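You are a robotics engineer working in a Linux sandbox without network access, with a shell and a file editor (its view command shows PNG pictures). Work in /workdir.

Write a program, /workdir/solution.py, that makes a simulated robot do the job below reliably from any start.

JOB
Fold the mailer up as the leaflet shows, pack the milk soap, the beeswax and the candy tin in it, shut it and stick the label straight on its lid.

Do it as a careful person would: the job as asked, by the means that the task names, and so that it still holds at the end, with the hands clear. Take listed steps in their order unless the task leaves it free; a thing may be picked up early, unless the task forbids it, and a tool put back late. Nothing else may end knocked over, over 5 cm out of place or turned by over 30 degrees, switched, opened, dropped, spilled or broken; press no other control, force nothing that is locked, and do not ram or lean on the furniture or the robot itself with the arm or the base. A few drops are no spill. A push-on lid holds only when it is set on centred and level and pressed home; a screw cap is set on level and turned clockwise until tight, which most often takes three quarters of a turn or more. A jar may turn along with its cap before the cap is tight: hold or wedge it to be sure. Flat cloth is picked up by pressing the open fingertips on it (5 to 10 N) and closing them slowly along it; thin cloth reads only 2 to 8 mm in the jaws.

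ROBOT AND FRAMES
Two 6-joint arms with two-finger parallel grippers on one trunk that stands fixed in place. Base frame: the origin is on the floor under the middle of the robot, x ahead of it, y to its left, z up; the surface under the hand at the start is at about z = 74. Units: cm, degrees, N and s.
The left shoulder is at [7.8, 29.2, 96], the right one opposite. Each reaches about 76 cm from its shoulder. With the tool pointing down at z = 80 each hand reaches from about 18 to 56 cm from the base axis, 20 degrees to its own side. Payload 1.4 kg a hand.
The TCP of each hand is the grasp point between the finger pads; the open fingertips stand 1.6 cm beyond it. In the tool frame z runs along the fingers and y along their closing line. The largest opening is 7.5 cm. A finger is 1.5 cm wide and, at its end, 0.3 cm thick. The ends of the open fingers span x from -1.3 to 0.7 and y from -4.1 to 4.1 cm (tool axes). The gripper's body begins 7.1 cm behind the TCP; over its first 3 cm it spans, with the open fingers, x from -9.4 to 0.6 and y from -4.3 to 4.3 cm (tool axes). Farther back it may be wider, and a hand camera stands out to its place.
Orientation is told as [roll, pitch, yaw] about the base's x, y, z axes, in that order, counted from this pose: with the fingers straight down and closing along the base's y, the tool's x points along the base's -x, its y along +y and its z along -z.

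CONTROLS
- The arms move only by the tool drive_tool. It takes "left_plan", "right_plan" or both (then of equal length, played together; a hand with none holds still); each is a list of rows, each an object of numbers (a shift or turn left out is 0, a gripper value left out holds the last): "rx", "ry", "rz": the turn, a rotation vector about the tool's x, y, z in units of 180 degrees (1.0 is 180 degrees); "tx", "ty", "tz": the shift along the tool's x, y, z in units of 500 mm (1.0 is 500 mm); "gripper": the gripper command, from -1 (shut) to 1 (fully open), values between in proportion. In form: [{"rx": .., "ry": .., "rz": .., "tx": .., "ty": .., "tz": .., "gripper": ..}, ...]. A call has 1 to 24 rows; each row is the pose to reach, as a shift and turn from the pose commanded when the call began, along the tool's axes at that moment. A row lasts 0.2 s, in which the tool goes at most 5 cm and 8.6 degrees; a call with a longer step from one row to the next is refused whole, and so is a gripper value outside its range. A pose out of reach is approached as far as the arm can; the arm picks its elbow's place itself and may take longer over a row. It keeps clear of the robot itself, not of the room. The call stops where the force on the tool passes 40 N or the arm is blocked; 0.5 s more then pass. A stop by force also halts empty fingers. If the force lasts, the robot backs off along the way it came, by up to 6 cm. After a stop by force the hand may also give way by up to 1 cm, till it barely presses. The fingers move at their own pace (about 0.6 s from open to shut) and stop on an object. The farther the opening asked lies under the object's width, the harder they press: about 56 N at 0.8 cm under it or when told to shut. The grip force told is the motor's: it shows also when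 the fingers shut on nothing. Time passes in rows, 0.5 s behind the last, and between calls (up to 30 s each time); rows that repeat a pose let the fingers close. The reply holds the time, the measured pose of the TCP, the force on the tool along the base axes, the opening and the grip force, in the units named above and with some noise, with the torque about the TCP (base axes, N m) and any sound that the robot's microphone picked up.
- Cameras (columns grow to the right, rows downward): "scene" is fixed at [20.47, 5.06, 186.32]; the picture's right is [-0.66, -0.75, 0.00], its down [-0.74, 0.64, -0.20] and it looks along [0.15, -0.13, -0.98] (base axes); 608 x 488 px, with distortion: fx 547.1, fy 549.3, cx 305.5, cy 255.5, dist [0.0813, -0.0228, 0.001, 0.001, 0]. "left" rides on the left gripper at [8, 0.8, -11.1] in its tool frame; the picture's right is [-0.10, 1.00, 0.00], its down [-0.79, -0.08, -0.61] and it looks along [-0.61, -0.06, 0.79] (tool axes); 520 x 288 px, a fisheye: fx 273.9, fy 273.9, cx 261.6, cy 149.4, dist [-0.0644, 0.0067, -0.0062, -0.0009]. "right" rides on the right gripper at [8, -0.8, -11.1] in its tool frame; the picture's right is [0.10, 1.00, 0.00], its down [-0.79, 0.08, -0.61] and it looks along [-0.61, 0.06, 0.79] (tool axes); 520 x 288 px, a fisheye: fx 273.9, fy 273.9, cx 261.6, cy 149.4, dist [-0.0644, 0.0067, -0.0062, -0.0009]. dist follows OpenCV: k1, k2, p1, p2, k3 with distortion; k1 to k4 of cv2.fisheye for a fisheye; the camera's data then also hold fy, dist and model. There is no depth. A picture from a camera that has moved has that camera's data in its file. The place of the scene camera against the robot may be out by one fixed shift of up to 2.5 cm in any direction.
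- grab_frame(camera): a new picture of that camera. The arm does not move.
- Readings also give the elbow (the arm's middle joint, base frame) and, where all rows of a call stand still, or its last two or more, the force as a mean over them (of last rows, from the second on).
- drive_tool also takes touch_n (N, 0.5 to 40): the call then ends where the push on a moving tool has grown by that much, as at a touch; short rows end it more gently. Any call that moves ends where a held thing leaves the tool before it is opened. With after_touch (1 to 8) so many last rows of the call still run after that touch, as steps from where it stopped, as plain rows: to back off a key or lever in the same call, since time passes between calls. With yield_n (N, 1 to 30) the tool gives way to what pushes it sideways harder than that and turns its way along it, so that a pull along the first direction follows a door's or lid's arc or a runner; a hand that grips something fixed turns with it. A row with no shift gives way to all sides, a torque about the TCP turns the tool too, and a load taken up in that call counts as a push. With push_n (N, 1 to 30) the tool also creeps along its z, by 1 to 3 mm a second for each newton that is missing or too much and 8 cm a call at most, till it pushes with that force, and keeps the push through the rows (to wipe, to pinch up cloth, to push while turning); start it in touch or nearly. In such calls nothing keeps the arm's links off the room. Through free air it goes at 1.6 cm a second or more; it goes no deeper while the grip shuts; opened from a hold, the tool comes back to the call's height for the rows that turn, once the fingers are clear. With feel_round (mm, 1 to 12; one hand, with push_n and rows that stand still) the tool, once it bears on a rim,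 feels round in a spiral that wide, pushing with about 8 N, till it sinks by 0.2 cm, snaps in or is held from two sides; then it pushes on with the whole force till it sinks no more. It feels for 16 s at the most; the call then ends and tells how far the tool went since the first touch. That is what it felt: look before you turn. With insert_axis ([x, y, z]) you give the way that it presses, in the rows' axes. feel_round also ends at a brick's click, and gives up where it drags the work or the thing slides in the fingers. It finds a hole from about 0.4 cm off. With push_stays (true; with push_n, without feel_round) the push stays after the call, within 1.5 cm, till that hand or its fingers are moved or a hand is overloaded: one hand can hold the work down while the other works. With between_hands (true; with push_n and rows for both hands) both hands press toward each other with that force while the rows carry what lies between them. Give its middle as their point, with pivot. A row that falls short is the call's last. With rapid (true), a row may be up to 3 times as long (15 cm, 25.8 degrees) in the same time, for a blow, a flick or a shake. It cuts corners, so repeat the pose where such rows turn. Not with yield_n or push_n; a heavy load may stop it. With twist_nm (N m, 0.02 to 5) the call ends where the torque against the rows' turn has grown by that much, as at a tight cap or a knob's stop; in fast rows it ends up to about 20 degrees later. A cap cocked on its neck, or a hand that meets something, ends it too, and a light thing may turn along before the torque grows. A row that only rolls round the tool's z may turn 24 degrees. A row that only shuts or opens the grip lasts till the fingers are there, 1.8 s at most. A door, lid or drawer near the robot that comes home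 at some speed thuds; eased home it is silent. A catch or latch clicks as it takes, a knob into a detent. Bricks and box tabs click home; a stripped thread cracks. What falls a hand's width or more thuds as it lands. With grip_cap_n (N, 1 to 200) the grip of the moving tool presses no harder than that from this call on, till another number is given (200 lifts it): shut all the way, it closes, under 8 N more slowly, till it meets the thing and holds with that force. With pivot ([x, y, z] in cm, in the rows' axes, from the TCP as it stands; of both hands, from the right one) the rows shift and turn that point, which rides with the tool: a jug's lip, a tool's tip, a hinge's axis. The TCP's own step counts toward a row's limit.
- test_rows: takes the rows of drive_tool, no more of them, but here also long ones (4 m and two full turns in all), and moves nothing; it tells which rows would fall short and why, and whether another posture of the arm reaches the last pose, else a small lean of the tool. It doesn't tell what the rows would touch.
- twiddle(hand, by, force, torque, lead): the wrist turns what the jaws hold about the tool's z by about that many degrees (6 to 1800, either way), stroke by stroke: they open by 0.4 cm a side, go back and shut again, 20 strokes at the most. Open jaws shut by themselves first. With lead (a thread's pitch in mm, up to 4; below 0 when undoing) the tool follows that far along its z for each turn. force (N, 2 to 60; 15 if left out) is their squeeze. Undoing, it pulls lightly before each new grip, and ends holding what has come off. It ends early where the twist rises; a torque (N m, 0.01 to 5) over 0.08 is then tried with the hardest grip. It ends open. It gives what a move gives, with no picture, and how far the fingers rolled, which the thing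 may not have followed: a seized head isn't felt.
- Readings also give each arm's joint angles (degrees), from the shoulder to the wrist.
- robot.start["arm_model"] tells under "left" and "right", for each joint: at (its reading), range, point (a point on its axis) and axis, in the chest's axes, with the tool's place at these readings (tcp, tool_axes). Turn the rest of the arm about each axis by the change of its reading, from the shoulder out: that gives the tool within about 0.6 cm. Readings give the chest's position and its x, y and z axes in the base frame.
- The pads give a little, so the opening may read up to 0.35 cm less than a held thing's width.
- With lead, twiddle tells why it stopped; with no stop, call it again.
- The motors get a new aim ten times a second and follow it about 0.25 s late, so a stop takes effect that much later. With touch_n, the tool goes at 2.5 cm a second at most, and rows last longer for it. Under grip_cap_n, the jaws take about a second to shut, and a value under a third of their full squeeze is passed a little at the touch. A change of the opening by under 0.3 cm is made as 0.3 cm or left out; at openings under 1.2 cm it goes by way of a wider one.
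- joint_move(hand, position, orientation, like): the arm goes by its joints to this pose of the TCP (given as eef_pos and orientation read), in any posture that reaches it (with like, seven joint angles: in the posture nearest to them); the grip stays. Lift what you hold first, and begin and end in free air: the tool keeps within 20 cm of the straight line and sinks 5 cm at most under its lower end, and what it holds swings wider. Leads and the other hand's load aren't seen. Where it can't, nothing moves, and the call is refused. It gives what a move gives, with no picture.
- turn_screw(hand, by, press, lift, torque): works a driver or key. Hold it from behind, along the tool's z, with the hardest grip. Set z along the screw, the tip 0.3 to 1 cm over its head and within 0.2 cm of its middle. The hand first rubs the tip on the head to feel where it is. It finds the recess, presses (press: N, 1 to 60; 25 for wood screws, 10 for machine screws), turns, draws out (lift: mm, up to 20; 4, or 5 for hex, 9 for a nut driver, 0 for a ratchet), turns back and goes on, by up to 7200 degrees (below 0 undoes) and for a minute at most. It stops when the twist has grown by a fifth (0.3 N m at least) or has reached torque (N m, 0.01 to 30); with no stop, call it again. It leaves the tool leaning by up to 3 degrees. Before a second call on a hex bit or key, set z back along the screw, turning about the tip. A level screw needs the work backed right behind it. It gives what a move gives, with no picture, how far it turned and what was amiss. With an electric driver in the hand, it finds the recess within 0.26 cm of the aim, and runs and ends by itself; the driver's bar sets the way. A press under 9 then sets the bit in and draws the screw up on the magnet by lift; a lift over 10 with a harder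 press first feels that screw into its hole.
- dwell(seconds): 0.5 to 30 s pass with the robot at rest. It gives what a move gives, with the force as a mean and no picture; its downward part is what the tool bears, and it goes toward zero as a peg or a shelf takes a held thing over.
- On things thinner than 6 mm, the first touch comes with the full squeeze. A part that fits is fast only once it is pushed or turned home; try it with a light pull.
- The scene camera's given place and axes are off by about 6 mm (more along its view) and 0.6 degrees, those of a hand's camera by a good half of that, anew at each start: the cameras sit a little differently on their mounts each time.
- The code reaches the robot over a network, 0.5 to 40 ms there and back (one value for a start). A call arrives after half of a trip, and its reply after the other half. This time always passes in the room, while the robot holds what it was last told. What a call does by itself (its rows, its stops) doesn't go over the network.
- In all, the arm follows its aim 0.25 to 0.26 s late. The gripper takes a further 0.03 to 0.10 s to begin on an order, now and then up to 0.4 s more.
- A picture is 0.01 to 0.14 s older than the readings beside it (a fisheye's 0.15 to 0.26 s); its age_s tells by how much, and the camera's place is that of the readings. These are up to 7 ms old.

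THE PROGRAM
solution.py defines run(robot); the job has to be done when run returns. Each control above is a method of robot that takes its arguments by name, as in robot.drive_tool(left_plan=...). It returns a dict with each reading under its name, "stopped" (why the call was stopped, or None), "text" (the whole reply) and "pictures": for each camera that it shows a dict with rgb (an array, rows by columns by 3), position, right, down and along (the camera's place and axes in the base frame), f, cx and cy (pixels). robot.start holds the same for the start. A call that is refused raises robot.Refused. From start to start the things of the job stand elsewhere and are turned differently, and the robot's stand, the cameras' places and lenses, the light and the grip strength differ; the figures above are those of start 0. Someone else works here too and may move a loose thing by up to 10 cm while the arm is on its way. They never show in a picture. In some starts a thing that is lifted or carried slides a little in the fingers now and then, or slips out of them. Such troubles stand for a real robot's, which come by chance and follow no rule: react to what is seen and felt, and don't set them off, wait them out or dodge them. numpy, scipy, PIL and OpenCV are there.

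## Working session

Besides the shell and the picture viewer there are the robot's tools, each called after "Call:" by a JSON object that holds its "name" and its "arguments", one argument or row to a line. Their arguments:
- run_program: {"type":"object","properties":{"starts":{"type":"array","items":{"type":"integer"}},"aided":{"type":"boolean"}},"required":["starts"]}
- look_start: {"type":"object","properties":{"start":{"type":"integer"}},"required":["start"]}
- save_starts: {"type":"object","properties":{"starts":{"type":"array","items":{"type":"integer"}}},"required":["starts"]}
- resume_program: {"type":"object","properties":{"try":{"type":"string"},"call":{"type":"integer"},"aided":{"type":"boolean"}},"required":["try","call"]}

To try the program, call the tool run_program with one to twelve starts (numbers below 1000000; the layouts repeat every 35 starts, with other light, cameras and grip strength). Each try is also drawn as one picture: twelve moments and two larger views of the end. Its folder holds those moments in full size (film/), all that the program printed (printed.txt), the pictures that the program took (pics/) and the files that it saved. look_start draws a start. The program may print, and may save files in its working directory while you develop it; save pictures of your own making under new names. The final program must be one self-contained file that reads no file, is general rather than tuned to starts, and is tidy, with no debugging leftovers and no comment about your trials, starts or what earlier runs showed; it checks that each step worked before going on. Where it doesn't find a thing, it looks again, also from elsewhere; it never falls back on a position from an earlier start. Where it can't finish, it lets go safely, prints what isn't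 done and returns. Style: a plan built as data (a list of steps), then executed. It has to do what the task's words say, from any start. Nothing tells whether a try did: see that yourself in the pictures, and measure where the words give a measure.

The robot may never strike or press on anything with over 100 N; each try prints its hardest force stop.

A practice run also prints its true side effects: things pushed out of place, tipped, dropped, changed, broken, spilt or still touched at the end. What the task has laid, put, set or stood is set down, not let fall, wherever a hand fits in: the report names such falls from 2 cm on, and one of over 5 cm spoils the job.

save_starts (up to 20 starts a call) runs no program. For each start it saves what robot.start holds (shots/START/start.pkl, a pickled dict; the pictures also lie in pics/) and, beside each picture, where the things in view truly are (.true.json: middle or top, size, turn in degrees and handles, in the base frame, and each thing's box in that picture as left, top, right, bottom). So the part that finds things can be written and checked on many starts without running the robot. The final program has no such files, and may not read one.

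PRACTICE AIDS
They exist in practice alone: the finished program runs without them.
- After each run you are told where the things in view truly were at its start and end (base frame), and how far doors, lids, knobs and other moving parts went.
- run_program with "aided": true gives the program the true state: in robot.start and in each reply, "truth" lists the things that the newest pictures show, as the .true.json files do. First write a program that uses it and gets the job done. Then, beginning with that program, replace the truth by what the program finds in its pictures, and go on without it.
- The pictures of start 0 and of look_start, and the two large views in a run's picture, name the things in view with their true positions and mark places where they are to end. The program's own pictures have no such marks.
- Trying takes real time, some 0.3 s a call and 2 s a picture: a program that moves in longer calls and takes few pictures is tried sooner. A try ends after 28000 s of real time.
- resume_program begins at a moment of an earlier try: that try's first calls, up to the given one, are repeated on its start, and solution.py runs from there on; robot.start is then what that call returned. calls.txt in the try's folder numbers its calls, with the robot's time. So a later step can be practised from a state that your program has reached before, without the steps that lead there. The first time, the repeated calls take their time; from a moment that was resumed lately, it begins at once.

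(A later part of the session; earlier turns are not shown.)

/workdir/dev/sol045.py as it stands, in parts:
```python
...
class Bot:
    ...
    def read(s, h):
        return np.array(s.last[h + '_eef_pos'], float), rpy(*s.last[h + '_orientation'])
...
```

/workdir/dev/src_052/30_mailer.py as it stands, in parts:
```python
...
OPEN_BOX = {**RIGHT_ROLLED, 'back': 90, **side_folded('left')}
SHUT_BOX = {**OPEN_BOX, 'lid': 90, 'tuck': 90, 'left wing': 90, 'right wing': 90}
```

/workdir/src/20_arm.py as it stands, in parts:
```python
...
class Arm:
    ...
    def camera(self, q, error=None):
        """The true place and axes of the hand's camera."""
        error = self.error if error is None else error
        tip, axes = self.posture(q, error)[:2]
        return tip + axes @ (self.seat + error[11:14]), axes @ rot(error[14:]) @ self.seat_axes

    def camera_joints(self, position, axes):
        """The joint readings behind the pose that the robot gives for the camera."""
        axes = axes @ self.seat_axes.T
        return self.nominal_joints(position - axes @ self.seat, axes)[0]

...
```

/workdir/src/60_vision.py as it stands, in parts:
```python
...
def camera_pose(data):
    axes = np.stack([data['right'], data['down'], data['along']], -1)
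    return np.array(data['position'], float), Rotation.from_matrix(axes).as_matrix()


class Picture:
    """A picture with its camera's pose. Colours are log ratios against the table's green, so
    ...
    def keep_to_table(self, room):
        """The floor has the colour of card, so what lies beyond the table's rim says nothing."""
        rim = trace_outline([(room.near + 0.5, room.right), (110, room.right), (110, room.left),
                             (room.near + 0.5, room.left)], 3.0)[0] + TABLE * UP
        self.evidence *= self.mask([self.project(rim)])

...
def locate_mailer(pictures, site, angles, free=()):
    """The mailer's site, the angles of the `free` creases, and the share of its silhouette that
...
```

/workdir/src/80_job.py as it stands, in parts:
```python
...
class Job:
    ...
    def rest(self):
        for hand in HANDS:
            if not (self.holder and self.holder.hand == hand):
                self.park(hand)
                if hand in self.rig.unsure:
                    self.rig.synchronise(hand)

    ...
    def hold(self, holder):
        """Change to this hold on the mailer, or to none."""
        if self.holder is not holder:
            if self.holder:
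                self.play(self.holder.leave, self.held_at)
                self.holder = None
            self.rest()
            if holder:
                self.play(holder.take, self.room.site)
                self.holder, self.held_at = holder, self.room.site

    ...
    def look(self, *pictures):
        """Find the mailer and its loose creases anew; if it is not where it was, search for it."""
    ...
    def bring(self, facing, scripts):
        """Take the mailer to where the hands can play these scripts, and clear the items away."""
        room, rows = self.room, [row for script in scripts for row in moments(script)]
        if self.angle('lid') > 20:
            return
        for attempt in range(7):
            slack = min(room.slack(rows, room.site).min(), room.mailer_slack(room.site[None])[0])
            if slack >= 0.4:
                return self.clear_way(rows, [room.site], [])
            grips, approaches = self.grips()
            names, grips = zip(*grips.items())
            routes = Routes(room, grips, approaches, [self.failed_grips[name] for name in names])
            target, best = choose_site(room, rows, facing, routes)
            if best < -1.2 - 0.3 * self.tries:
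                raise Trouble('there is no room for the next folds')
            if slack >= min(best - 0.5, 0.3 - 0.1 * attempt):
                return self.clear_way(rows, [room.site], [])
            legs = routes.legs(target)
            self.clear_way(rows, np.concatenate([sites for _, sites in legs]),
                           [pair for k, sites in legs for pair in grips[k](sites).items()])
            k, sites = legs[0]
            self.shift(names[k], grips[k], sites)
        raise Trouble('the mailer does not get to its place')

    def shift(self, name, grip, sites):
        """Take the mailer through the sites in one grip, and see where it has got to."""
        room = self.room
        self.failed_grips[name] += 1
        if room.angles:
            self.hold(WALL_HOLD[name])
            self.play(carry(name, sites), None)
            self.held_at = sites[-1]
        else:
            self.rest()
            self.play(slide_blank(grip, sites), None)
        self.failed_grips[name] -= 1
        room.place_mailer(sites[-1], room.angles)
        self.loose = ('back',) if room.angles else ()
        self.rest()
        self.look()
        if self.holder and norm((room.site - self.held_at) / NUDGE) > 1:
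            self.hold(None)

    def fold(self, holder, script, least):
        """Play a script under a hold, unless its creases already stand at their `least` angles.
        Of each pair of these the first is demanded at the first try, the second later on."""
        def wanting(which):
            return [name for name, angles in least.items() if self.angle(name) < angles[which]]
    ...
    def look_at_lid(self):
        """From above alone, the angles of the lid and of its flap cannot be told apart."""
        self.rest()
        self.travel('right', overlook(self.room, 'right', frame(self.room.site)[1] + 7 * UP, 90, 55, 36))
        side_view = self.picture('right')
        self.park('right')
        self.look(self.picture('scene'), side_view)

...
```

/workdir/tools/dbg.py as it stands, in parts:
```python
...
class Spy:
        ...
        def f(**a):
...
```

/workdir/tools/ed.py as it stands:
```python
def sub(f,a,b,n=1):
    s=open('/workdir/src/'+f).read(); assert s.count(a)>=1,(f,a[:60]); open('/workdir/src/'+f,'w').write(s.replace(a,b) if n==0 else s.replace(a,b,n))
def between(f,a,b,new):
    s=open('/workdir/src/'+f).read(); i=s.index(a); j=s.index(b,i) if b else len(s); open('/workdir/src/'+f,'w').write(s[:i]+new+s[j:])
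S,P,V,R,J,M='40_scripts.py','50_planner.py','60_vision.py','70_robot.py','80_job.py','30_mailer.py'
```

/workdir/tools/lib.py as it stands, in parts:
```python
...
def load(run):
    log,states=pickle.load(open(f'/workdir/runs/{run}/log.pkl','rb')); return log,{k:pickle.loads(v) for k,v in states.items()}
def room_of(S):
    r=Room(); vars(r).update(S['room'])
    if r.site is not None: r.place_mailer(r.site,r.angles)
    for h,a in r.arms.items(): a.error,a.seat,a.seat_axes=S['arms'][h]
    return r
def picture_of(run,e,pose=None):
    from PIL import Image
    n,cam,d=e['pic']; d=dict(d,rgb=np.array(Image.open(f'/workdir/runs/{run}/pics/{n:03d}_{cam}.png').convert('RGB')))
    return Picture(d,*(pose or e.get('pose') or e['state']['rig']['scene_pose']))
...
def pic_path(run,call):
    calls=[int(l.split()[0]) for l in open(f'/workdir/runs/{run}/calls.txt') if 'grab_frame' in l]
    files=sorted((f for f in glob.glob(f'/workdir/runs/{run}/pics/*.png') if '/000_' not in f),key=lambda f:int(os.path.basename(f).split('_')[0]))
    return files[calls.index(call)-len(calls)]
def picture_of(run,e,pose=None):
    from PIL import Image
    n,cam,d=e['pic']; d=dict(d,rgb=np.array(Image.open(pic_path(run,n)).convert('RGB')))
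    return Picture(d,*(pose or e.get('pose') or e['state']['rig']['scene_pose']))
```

```bash
cd /workdir; cat > /tmp/e8.py <<'EOF'
exec(open('/workdir/tools/ed.py').read())
sub(J,"""        self.loose = ('back',) if room.angles else ()
        self.rest()
        self.look()
        if self.holder and""","""        self.rest()
        self.look()
        if self.holder and""")
sub(J,"""            return
        for attempt in range(7):""","""            return
        self.loose = ('back',) if room.angles else ()
        for attempt in range(7):""")
sub(J,"""        self.hold(None)
        if self.closing:
            self.look_at_lid()
        self.closing, self.loose = True, ('lid', 'tuck', 'left wing', 'right wing')
""","""        self.hold(None)
        self.loose = ('lid', 'tuck', 'left wing', 'right wing')
        if self.closing:
            self.look_at_lid()
        self.closing = True
""")
EOF
python3 /tmp/e8.py; cat > /tmp/i.py <<'EOF'
exec(open('/workdir/tools/lib.py').read())
import glob
from PIL import Image
LO=('lid','tuck','left wing','right wing')
for n in (14,15,17,18,20,21,22):
    run='052_start%d'%n; log,st=load(run); c0=min(k[1] for k in st if k[0]==24); c1=min([k[1] for k in st if k[0]==25]+[9999]); k=0
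    for e in log:
        if e['kind']=='look' and c0<e['pic'][0]<=c1 and k<3:
            k+=1; r=room_of(e['state']); P=picture_of(run,e); P.keep_to_table(r); pics=[P]; call=e['pic'][0]
            for c in range(call-5,call):
                try: f=pic_path(run,c)
                except ValueError: continue
                if f.endswith('right.png'):
                    d=json.load(open(f[:-4]+'.json')); d=dict(d.get('camera',d)); d.setdefault('f',d.get('fx')); d['rgb']=np.array(Image.open(f).convert('RGB')); a=r.arms['right']
                    Q=Picture(d,*a.camera(a.camera_joints(*camera_pose(d)))); Q.keep_to_table(r); pics.append(Q)
            for prior in ({**OPEN_BOX,'lid':38,'left wing':89,'right wing':89},SHUT_BOX):
                t=time.time(); site,ang,doubt=locate_mailer(pics,e['before'][0],prior,LO)
                print(n,call,len(pics),'est',[round(ang[k]) for k in LO],'true',[round(e['ang'][k]) for k in LO],'dsite',(site-e['before'][0]).round(1),'doubt %.2f %.1fs'%(doubt,time.time()-t))
EOF
python3 /tmp/i.py
```

```text
14 459 2 est [66, 63, 89, 89] true [64, 63, 88, 88] dsite [-1.8  0.2  1.2] doubt 0.00 0.3s
14 459 2 est [66, 63, 90, 90] true [64, 63, 88, 88] dsite [-1.8  0.2  1.2] doubt 0.00 0.3s
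14 464 1 est [59, 36, 89, 89] true [64, 63, 88, 88] dsite [-0.1  0.2 -0. ] doubt 0.01 0.2s
14 464 1 est [84, 63, 90, 90] true [64, 63, 88, 88] dsite [-0.   0.2 -0.1] doubt 0.01 0.2s
14 482 1 est [59, 36, 89, 89] true [64, 63, 88, 88] dsite [-0.   0.  -0.2] doubt 0.01 0.2s
14 482 1 est [88, 62, 90, 90] true [64, 63, 88, 88] dsite [ 0.   0.  -0.1] doubt 0.01 0.2s
15 491 1 est [33, 0, 89, 87] true [36, 66, 87, 87] dsite [ 1.  -0.1 -0.7] doubt 0.01 0.2s
15 491 1 est [89, 88, 90, 90] true [36, 66, 87, 87] dsite [ 1.  -0.1 -0.8] doubt 0.01 0.2s
15 508 1 est [34, 0, 89, 87] true [36, 66, 87, 87] dsite [ 0.   0.  -0.1] doubt 0.01 0.2s
15 508 1 est [89, 87, 90, 90] true [36, 66, 87, 87] dsite [ 0.   0.1 -0.1] doubt 0.01 0.2s
15 525 1 est [33, 0, 89, 87] true [36, 66, 87, 87] dsite [ 0.   0.  -0.1] doubt 0.01 0.2s
15 525 1 est [89, 88, 90, 90] true [36, 66, 87, 87] dsite [ 0.1  0.  -0.2] doubt 0.01 0.2s
17 491 1 est [34, 0, 78, 87] true [34, 70, 87, 87] dsite [ 0.5 -0.2 -0.6] doubt 0.02 0.2s
17 491 1 est [89, 87, 90, 90] true [34, 70, 87, 87] dsite [ 0.6 -0.2 -0.7] doubt 0.02 0.2s
17 509 1 est [34, 0, 89, 87] true [34, 70, 87, 87] dsite [0. 0. 0.] doubt 0.02 0.2s
17 509 1 est [89, 87, 90, 90] true [34, 70, 87, 87] dsite [ 0.   0.  -0.1] doubt 0.02 0.2s
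17 526 1 est [34, 0, 89, 83] true [34, 70, 87, 87] dsite [ 0.   0.  -0.1] doubt 0.02 0.2s
17 526 1 est [89, 87, 90, 90] true [34, 70, 87, 87] dsite [ 0.   0.  -0.1] doubt 0.02 0.2s
18 425 2 est [86, 88, 89, 89] true [91, 88, 89, 89] dsite [-0.4 -0.  -0.2] doubt 0.00 0.3s
18 425 2 est [86, 89, 90, 90] true [91, 88, 89, 89] dsite [-0.4 -0.  -0.1] doubt 0.00 0.3s
20 444 2 est [85, 92, 89, 89] true [91, 88, 89, 89] dsite [-0.7 -0.   0.4] doubt 0.00 0.3s
20 444 2 est [85, 92, 90, 90] true [91, 88, 89, 89] dsite [-0.7 -0.   0.4] doubt 0.00 0.3s
21 447 1 est [33, -16, 89, 86] true [32, 71, 86, 86] dsite [ 0.8 -0.1 -0.7] doubt 0.01 0.2s
21 447 1 est [33, 82, 90, 89] true [32, 71, 86, 86] dsite [ 0.8 -0.1 -0.6] doubt 0.01 0.2s
21 465 1 est [33, -20, 89, 86] true [32, 71, 86, 86] dsite [ 0.   0.  -0.1] doubt 0.01 0.2s
21 465 1 est [33, 88, 90, 89] true [32, 71, 86, 86] dsite [ 0.   0.  -0.1] doubt 0.01 0.2s
21 483 1 est [33, -20, 89, 84] true [32, 71, 86, 86] dsite [ 0.   0.  -0.2] doubt 0.01 0.2s
21 483 1 est [33, 88, 90, 89] true [32, 71, 86, 86] dsite [ 0.   0.  -0.3] doubt 0.01 0.2s
22 428 1 est [35, 56, 89, 89] true [34, 76, 87, 87] dsite [ 0.3 -0.1 -0.2] doubt 0.02 0.2s
22 428 1 est [35, 69, 90, 90] true [34, 76, 87, 87] dsite [ 0.3 -0.1 -0.3] doubt 0.02 0.2s
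22 445 1 est [35, 67, 89, 89] true [34, 76, 87, 87] dsite [ 0.   0.  -0.4] doubt 0.02 0.2s
22 445 1 est [35, 71, 90, 90] true [34, 76, 87, 87] dsite [ 0.   0.  -0.4] doubt 0.02 0.2s
22 462 1 est [35, 67, 89, 89] true [34, 76, 87, 87] dsite [ 0.   0.  -0.4] doubt 0.02 0.2s
22 462 1 est [35, 71, 90, 90] true [34, 76, 87, 87] dsite [ 0.   0.  -0.4] doubt 0.02 0.2s
```

```bash
cd /workdir && wc -l src/*.py && cat src/80_job.py
```

```text
   135 src/10_base.py
   153 src/20_arm.py
   103 src/30_mailer.py
   586 src/40_scripts.py
   436 src/50_planner.py
   371 src/60_vision.py
   145 src/70_robot.py
   557 src/80_job.py
  2486 total
# ---------------------------------------------------------------- the job

RESTING, STOWED = 45, 85   # how far an arm swings out: clear of the mailer, or of the whole table
BOX_LEANS = (30, 26, 34, 22, 38)
ANY_LEAN = range(0, 51, 5)
NUDGE = np.array([1.2, 1.2, 5])   # a site that changes by more than this has moved


class Job:
    """What is known of the room, and the actions of the plan. Each action checks its result and
    raises Trouble if it is wanting; called again, it goes on from the state that it finds."""

    def __init__(self, robot):
        self.room = Room()
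        self.rig = Rig(robot, self.room.arms)
        self.sights = {hand: [] for hand in HANDS}
        self.holder, self.held_at, self.carried, self.label_hold = None, None, None, None
        self.packed, self.clicked, self.failed_grips = [], [], Counter()
        self.overview, self.loose, self.tries = None, (), 0
        self.upset = self.closing = False

    def angle(self, crease):
        return self.room.angles.get(crease, 0)

    # ------------------------------------------------------------ moving

    def travel(self, hand, goal):
        start = self.rig.aimed[hand]
        if norm(goal.point - start.point) + norm(turn_between(goal.axes, start.axes)) > 0.5:
            others = self.rig.hulls(OTHER[hand])
            self.rig.follow({hand: find_way(self.room, hand, start, goal, others, self.tries)})

    def park(self, hand, swing=RESTING):
        self.travel(hand, self.room.arms[hand].parked(swing, self.rig.aimed[hand].width))

    def rest(self):
        for hand in HANDS:
            if not (self.holder and self.holder.hand == hand):
                self.park(hand)
                if hand in self.rig.unsure:
                    self.rig.synchronise(hand)

    def play(self, script, site):
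        """Play a script that is written in the frame of a site (None: of the room)."""
        for entry in script:
            match entry:
                case Move():
                    self.rig.move(entry, site)
                case Travel(hand, None):
                    self.park(hand)
                case Travel(hand, goal):
                    self.travel(hand, goal if site is None else placed_goal(site, goal))
                case Scoop():
                    self.scoop(entry, site)
                case Seat(moves) if 'click' not in self.rig.heard:
                    self.play(moves, site)
                case Wait(seconds):
                    self.rig.call('dwell', seconds=seconds)
                case Folded(angles):
                    self.room.place_mailer(self.room.site, {**self.room.angles, **angles})
                case Glance():
                    self.glance()
                case Holding(hand, least, most) if not least <= self.rig.opening(hand) <= most:
                    raise Trouble(f'the {hand} hand is {self.rig.opening(hand)} cm open')

    def scoop(self, entry, site):
        """A finger that has lost the edge is held back by it instead of sliding underneath."""
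        for _ in range(5):
            self.play(entry.moves, site)
            lag = self.rig.aimed[entry.hand].point - self.rig.contact(entry.hand)
            if lag @ frame(site)[0] @ entry.ahead < 1.1:
                return
            self.rig.move(entry.undo, site)
        raise Trouble('the finger does not get under the card')

    def hold(self, holder):
        """Change to this hold on the mailer, or to none."""
        if self.holder is not holder:
            if self.holder:
                self.play(self.holder.leave, self.held_at)
                self.holder = None
            self.rest()
            if holder:
                self.play(holder.take, self.room.site)
                self.holder, self.held_at = holder, self.room.site

    def back_off(self):
        """After trouble: put down what is carried, open the fingers, draw back and park."""
        self.holder, self.upset = None, self.room.site is not None
        for action, hand in product((self.unload, self.draw_back, self.park, self.rig.synchronise), HANDS):
            try:
                action(hand)
            except Trouble as trouble:
                print(f'Backing off the {hand} hand: {trouble}')

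    def unload(self, hand):
        if hand == 'left' and self.carried in ITEMS:
            holding, self.carried = held(ITEMS[self.carried]), None
            self.rig.call('dwell', seconds=1)
            if self.rig.opening(hand) > holding.least:
                goal = pushing(self.rig.aimed[hand], ZERO)
                lowered = shifted(goal, UP * (TABLE + 0.9 - goal.point[2]))
                self.rig.move(move(hand, lowered, step=0.8, touch_n=20))

    def draw_back(self, hand):
        goal = pushing(self.rig.aimed[hand], ZERO)
        if goal.point[2] < TABLE + 22 and not (hand == 'right' and self.carried == 'label'):
            opened = goal._replace(width=min(self.rig.opening(hand) + 1.2, 7.5))
            self.rig.move(move(hand, goal, opened, hold=2))
            self.rig.move(move(hand, shifted(opened, UP - 6 * goal.axes[:, 2]), step=1.5))

    # ------------------------------------------------------------ looking

    def picture(self, camera):
        data, pose, _ = self.rig.frame(camera)
        picture = Picture(data, *pose)
        picture.keep_to_table(self.room)
        return picture

    def look(self, *pictures):
        """Find the mailer and its loose creases anew; if it is not where it was, search for it."""
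        room, pictures = self.room, pictures or [self.picture('scene')]
        found = locate_mailer(pictures, room.site, room.angles, self.loose)
        if found[2] > 0.08:
            site = search_mailer(pictures[0], room.site, room.angles)
            found = min(found, locate_mailer(pictures, site, room.angles, self.loose),
                        key=lambda state: state[2])
        if found[2] > 0.25:
            raise Trouble('the mailer does not look as it should')
        room.place_mailer(*found[:2])

    def glance(self):
        """Someone may have moved the mailer while the arm was on its way."""
        picture = self.picture('scene')
        site, _, doubt = locate_mailer([picture], self.room.site, self.room.angles)
        if norm((site - self.room.site) / NUDGE) > 1 or doubt > 0.25:
            raise Trouble('the mailer has moved')
        return picture

    def sighted(self, picture, name, around=None):
        """A thing's site in a picture, sought on all the table or only around a place."""
        room, steepness = self.room, unit(picture.position - GRID)[..., 2]
        x, y = GRID[..., 0] - room.near, GRID[..., 1]
        where = (x > 0) & (x < 50) & (y > room.right) & (y < room.left) & (room.off_leaflet(GRID) > 1)
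        if around is None:
            where &= steepness > 0.45
        else:
            where &= (steepness > 0.25) & (norm(GRID[..., :2] - around[:2]) < 16)
        if name == 'label':
            return find_label(picture, where)
        return find_item(picture, name, where & (norm(GRID[..., :2] - room.site[:2]) > 9))

    def find(self, name, picture):
        """A thing's site from the scene camera's picture, or else from a hand's camera."""
        room, hand = self.room, 'right' if name == 'label' else 'left'
        aims = [room.items[name]] if name in room.items else []
        aims += [(room.near + x, SIGN[hand] * y) for x, y in product((12, 34, 23), (46, 28, 10))]
        site = self.sighted(picture, name)
        for aim in aims:
            if site is None:
                self.travel(hand, overlook(room, hand, [*aim[:2], TABLE]))
                site = self.sighted(self.picture(hand), name)
        if site is None:
            raise Trouble(f'the {name} is nowhere to be seen')
        return site

    def take_stock(self):
        """Find the mailer and the items anew, on the table or in the box."""
        self.park('left', STOWED + 20 * (self.tries % 2))
        picture = self.picture('scene')
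        self.look(picture)
        if len(self.clicked) == 2 and not self.closing:
            self.packed = [name for name in ITEMS if shows_in_box(picture, name, self.room.site)]
        self.room.items = {name: self.find(name, picture) for name in ITEMS if name not in self.packed}
        self.upset = False

    def survey(self):
        room, rig = self.room, self.rig
        for hand in HANDS:
            rig.synchronise(hand)
        for hand in sorted(HANDS, key=lambda hand: -SIGN[hand] * rig.aimed[hand].point[1]):
            self.park(hand, STOWED + (0, 20, -20)[self.tries % 3])
        data = rig.frame('scene')[0]
        picture = Picture(data, *camera_pose(data))
        find_table(picture, room)
        picture.keep_to_table(room)
        site, rig.scene_pose, agreeing = seat_scene_camera(picture, find_blank(picture)[0])
        if agreeing < 80:
            raise Trouble('the blank is not to be seen')
        room.place_mailer(site, FLAT)
        picture = self.overview = Picture(data, *rig.scene_pose)
        find_table(picture, room)
        find_leaflet(picture, room, site)
        room.label = self.find('label', picture)
        room.items = {name: self.find(name, picture) for name in ITEMS}

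    def calibrate(self, views):
        """Learn how each arm's readings are off from its camera's views of the flat blank."""
        for hand, arm in self.room.arms.items():
            site, sights, fresh = self.room.site, self.sights[hand], []
            for goal in choose_views(self.room, hand, at_site(site, 5 * X[None])[0],
                                     views + min(self.tries, 3), [sight.q for sight in sights]):
                self.travel(hand, goal)
                fresh.append(sight_of_blank(*self.rig.frame(hand), self.room))
            self.park(hand)
            self.look()
            if norm((self.room.site - site) / [0.5, 0.5, 1.5]) > 1:
                raise Trouble('the blank has moved')
            sights += filter(None, fresh)
            if len(sights) < 3 or calibrate(arm, sights) < 0.7 * len(sights):
                sights.clear()
                raise Trouble(f'the views of the {hand} hand do not agree')
            self.rig.adopt(hand, self.rig.sent[hand])

    # ------------------------------------------------------------ folding

    def grips(self):
        """The grips, by name, in which the mailer can be moved as it now is; and their approaches."""
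        if self.room.angles:
            return {hand: partial(by_front_wall, hand) for hand in HANDS}, [(2.6,)]
        return {(k, spin): partial(in_notches, self.room.arms, notches, spin)
                for k, notches in enumerate(NOTCH_PAIRS) for spin in (60, -30)}, NOTCH_APPROACH

    def bring(self, facing, scripts):
        """Take the mailer to where the hands can play these scripts, and clear the items away."""
        room, rows = self.room, [row for script in scripts for row in moments(script)]
        if self.angle('lid') > 20:
            return
        self.loose = ('back',) if room.angles else ()
        for attempt in range(7):
            slack = min(room.slack(rows, room.site).min(), room.mailer_slack(room.site[None])[0])
            if slack >= 0.4:
                return self.clear_way(rows, [room.site], [])
            grips, approaches = self.grips()
            names, grips = zip(*grips.items())
            routes = Routes(room, grips, approaches, [self.failed_grips[name] for name in names])
            target, best = choose_site(room, rows, facing, routes)
            if best < -1.2 - 0.3 * self.tries:
                raise Trouble('there is no room for the next folds')
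            if slack >= min(best - 0.5, 0.3 - 0.1 * attempt):
                return self.clear_way(rows, [room.site], [])
            legs = routes.legs(target)
            self.clear_way(rows, np.concatenate([sites for _, sites in legs]),
                           [pair for k, sites in legs for pair in grips[k](sites).items()])
            k, sites = legs[0]
            self.shift(names[k], grips[k], sites)
        raise Trouble('the mailer does not get to its place')

    def shift(self, name, grip, sites):
        """Take the mailer through the sites in one grip, and see where it has got to."""
        room = self.room
        self.failed_grips[name] += 1
        if room.angles:
            self.hold(WALL_HOLD[name])
            self.play(carry(name, sites), None)
            self.held_at = sites[-1]
        else:
            self.rest()
            self.play(slide_blank(grip, sites), None)
        self.failed_grips[name] -= 1
        room.place_mailer(sites[-1], room.angles)
        self.rest()
        self.look()
        if self.holder and norm((room.site - self.held_at) / NUDGE) > 1:
            self.hold(None)

    def fold(self, holder, script, least):
        """Play a script under a hold, unless its creases already stand at their `least` angles.
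        Of each pair of these the first is demanded at the first try, the second later on."""
        def wanting(which):
            return [name for name, angles in least.items() if self.angle(name) < angles[which]]

        if not wanting(0):
            return
        if self.tries and holder and holder is not BASE_HOLD:
            self.bring(0, [holder.take + holder.bear + script])
        self.hold(holder)
        if holder and not self.rig.aimed[holder.hand].force.any():
            self.play(holder.bear, self.held_at)
        self.loose = tuple(dict.fromkeys(['back', *least]))
        self.play(script, self.room.site)
        self.rest()
        self.look()
        for name in wanting(min(self.tries, 1)):
            raise Trouble(f'the {name} stands at only {self.angle(name):.0f} degrees')

    def crease(self, holder, write, wall, least):
        self.fold(holder, write(self.angle(wall)), {wall: least})

    def roll(self, holder, hand):
        script = roll_side_wall(hand, curled=hand + ' top' in self.room.angles)
        self.fold(holder, script, {hand + ' outer': (80, 78)})

    def click(self, hand):
        """Press a rolled wall till its tabs are heard to click home."""
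        if hand in self.clicked:
            return
        self.hold(None)
        self.look()
        self.play((reseat_tabs(hand) if self.tries else []) + click_side_wall(hand), self.room.site)
        self.rest()
        self.loose = ('back', hand + ' outer')
        self.look()
        if self.angle(hand + ' outer') < 78:
            self.rig.heard = ''
        if 'click' not in self.rig.heard:
            raise Trouble(f'the {hand} wall did not click')
        self.room.place_mailer(self.room.site, {**self.room.angles, **side_folded(hand)})
        self.clicked.append(hand)
        self.rig.heard = ''

    # ------------------------------------------------------------ the items

    def clear_way(self, rows, sites, tracks):
        """Move the items that lie where the mailer or the hands will pass, or behind the mailer."""
        room = self.room
        tracks = tracks + [(hand, placed_goal(sites[-1], stack([row[hand] for row in rows if hand in row])))
                           for hand in HANDS]
        card = at_site(sites, surface_points(room.angles, 3.0)).reshape(-1, 3)
        behind = GRID[::4, ::4][GRID[::4, ::4, 1] < sites[-1][1] + 14]
        busy = KDTree(np.r_[trodden(room, tracks), card[card[:, 2] < TABLE + 3], behind][:, :2])

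        def helps(name):
            now = busy.query(room.items[name][:2])[0]
            return (now < ITEMS[name].length / 2 + 1.5
                    and now + 2 < busy.query(choose_parking(room, name, 30, busy, self.overview)[:2])[0])

        for _ in range(len(room.items) + 2):
            names = list(filter(helps, room.items))
            if names:
                self.hold(None)
                self.relocate(min(names, key=lambda name: not choose_grip(room, name, ANY_LEAN)), busy)

    def take(self, name, site, lean):
        """Pick up an item, checking its place from just above it."""
        item = ITEMS[name]
        self.play([Travel('left', item_grip(item, lean, 8))], site)
        seen = self.sighted(self.picture('left'), name, site)
        if seen is None and self.tries % 3 < 2:
            raise Trouble(f'the {name} is not where it was')
        change = ZERO if seen is None else site_change(site, seen) * [1, 1, item.length != item.width]
        if norm(change / [3, 3, 25]) > 1:
            self.room.items[name] = seen
            raise Trouble(f'the {name} has moved')
        self.carried = name
        del self.room.items[name]
        self.play(pick_up(item, lean, min(15 + 5 * self.tries, 30)), site + change)

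    def relocate(self, name, busy):
        """Put an item where it is out of the way and easy to take; a far one is drawn nearer."""
        room = self.room
        grip = choose_grip(room, name, ANY_LEAN)
        if grip:
            parking = choose_parking(room, name, grip[1], busy, self.overview)
            self.take(name, *grip)
            self.play(set_down(ITEMS[name], grip[1]), parking)
            self.carried, room.items[name] = None, parking
        else:
            site, script = choose_rake(room, name)
            self.play(script, site)
        self.take_stock()

    def pack(self, name):
        room = self.room
        if name in self.packed:
            return
        self.hold(None)
        self.rest()
        for _ in range(3):
            grip = choose_grip(room, name, BOX_LEANS)
            if grip:
                break
            self.relocate(name, room.surroundings())
        else:
            raise Trouble(f'the {name} is out of reach')
        self.take(name, *grip)
        self.play(put_in(ITEMS[name], grip[1]), room.site)
        self.carried = None
        self.take_stock()
        if name not in self.packed:
            raise Trouble(f'the {name} is not in the box')

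    # ------------------------------------------------------------ the lid

    def look_at_lid(self):
        """From above alone, the angles of the lid and of its flap cannot be told apart."""
        self.rest()
        self.travel('right', overlook(self.room, 'right', frame(self.room.site)[1] + 7 * UP, 90, 55, 36))
        side_view = self.picture('right')
        self.park('right')
        self.look(self.picture('scene'), side_view)

    def wings_inside(self):
        return self.angle('lid') > 25 and min(self.angle(hand + ' wing') for hand in HANDS) > 76

    def flap_inside(self):
        x, _, z = on_panel('tuck', self.room.angles, *PANELS['tuck'].outline[0])
        return x > -WALL_X - 1 and z < LID_TOP - 1

    def fold_wings(self):
        self.hold(None)
        self.loose = ('lid', 'tuck', 'left wing', 'right wing')
        if self.closing:
            self.look_at_lid()
        self.closing = True
        if self.angle('lid') > 47 and not (self.wings_inside() and self.flap_inside()):
            self.play(raise_lid(self.room.angles), self.room.site)
            self.look_at_lid()
        if not self.wings_inside():
            self.play(fold_wings(self.room.angles), self.room.site)
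            self.look_at_lid()
        if not self.wings_inside():
            raise Trouble('the wings are not inside the walls')

    def shut(self):
        if self.flap_inside():
            lowering = [Travel('right', shifted(on_lid(60), 2 * UP)), Glance()]
        else:
            lowering = fold_tuck(self.room.angles) + lower_flap()
        self.play(lowering + press_lid(), self.room.site)
        self.look_at_lid()
        if not (self.wings_inside() and self.flap_inside()):
            raise Trouble('the wings and the flap are not all inside the box')
        if self.angle('lid') < 84:
            raise Trouble(f'the lid stands at only {self.angle("lid"):.0f} degrees')
        self.loose = ()

    # ------------------------------------------------------------ the label

    def labelled(self):
        """With both hands away: how the label lies on the lid, or None."""
        self.rest()
        picture = self.picture('scene')
        self.look(picture)
        return fit_label(picture, self.room.site, np.eye(3), LID_TOP * UP)

    def fetch_label(self):
        room = self.room
        if self.carried or self.label_hold and self.labelled() is not None:
            return
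        self.park('right', STOWED)
        room.label = self.find('label', self.picture('scene'))
        hold, pitch, pull = choose_peeling(room, self.failed_grips)
        self.failed_grips[hold, pitch] += 1
        approach, *peeling = peel_label(hold, pitch, pull)
        self.play([approach], room.label)
        seen = self.sighted(self.picture('right'), 'label')
        if seen is not None and norm(site_change(room.label, seen) / [3, 3, 20]) > 1 and not self.tries:
            raise Trouble('the label has moved')
        self.play(peeling, room.label)
        self.carried, self.label_hold = 'label', hold

    def lay_label(self):
        """Hold the label over the lid, see how it sits in the fingers and lay it to suit."""
        room = self.room
        if not self.carried:
            return
        pitch = choose_laying(room, self.label_hold)[0]
        approach, *laying = lay_label(self.label_hold, pitch)
        self.play([approach], room.site)
        change = fit_label(self.glance(), room.site, *label_over_lid(pitch, 3)[1:])
        self.carried = None
        if change is None:
            raise Trouble('the label is not in the fingers')
        site = room.site - change[2] * UP
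        self.play(laying, site - frame(site)[0] @ (change * [1, 1, 0]))
        if self.labelled() is None:
            self.carried = 'label'
            raise Trouble('the label has not stayed on the lid')

    def press_label(self):
        self.play(press_label(), self.room.site)
        change = self.labelled()
        if change is None:
            raise Trouble('the label is not on the lid')
        print(f'The label lies {norm(change[:2]):.1f} cm off the middle of the lid, '
              f'turned by {abs(change[2]):.0f} degrees.')


# ---------------------------------------------------------------- the plan

# `action` is a method of Job; after a failure the plan goes on from so many steps `back`.
Step = namedtuple('Step', 'name action arguments back', defaults=((), 0))
TRIES = 8

BASE_HOLD = base_hold()
WALL_HOLD = {hand: wall_hold(hand) for hand in HANDS}
END_WALLS = [lift_front_wall(), BASE_HOLD.bear + lift_back_wall() + fold_back_wall(),
             fold_front_wall(), WALL_HOLD['left'].take]
CLOSING = [fold_wings(OPEN_BOX), fold_tuck({'lid': 38}) + lower_flap() + press_lid(),
           lay_label(LabelHold(0, -1), 30) + press_label()]


def side_steps(hand, back_wall_free):
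    """The steps for one side. The back wall gives way until the first side holds it."""
    holder = WALL_HOLD[OTHER[hand]]
    ears, back, lift, roll = scripts = [write(hand) for write in (
        fold_ears, right_back_wall, lift_side_wall, roll_side_wall)]

    def upright(least):
        step = Step('stand the back wall upright', Job.fold, (holder, back, {'back': least}))
        return [step] if back_wall_free else []

    before, after = upright((78, 72)), upright((84, 78))
    return [
        Step(f'place the mailer for its {hand} side', Job.bring,
             (0, [sum(scripts, holder.take + holder.bear), click_side_wall(hand)])),
        *before,
        Step(f'fold the {hand} ears in', Job.fold,
             (holder, ears, {hand + ' front ear': (45, -90), hand + ' back ear': (62, 50)}),
             len(before)),
        *after,
        Step(f'lift the {hand} wall', Job.fold, (holder, lift, {hand + ' outer': (25, 20)})),
        Step(f'roll the {hand} wall over the ears', Job.roll, (holder, hand), 1 + len(after)),
        Step(f'click the {hand} wall home', Job.click, (hand,), 1)]


PLAN = [
    Step('find the blank, the items and the label', Job.survey),
    Step('calibrate the arms', Job.calibrate, (4,)),
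    Step('turn the blank across the table', Job.bring, (90, END_WALLS)),
    Step('calibrate the arms again', Job.calibrate, (5,)),
    Step('lift the front wall', Job.fold, (None, lift_front_wall(), {'front': (12, 10)})),
    Step('lift the back wall', Job.fold, (BASE_HOLD, lift_back_wall(), {'back': (30, 25)})),
    Step('fold the back wall up', Job.crease, (BASE_HOLD, fold_back_wall, 'back', (75, 70))),
    Step('fold the front wall up', Job.crease, (None, fold_front_wall, 'front', (72, 65))),
    *side_steps('right', back_wall_free=True),
    *side_steps('left', back_wall_free=False),
    Step('place the box for packing', Job.bring, (0, CLOSING)),
    *[Step(f'pack the {name}', Job.pack, (name,)) for name in ITEMS],
    Step('place the box for closing', Job.bring, (0, CLOSING)),
    Step('fold the wings in', Job.fold_wings, back=1),
    Step('shut the lid with its flap inside', Job.shut, back=1),
    Step('peel the label off', Job.fetch_label),
    Step('lay the label on the lid', Job.lay_label, back=1),
    Step('press the label down', Job.press_label)]


def run(robot):
    job, failures, index = Job(robot), Counter(), 0
    while index < len(PLAN) and failures[index] < TRIES:
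        step, job.tries = PLAN[index], failures[index]
        try:
            if job.upset:
                job.take_stock()
            step.action(job, *step.arguments)
            index += 1
        except Trouble as trouble:
            print(f'Trouble in "{step.name}": {trouble}')
            failures[index] += 1
            job.back_off()
            if failures[index] < TRIES:
                index -= step.back
    if index < len(PLAN):
        print('Not done:', '; '.join(step.name for step in PLAN[index:]))
    else:
        print('The mailer is folded, packed, shut and labelled.')
```

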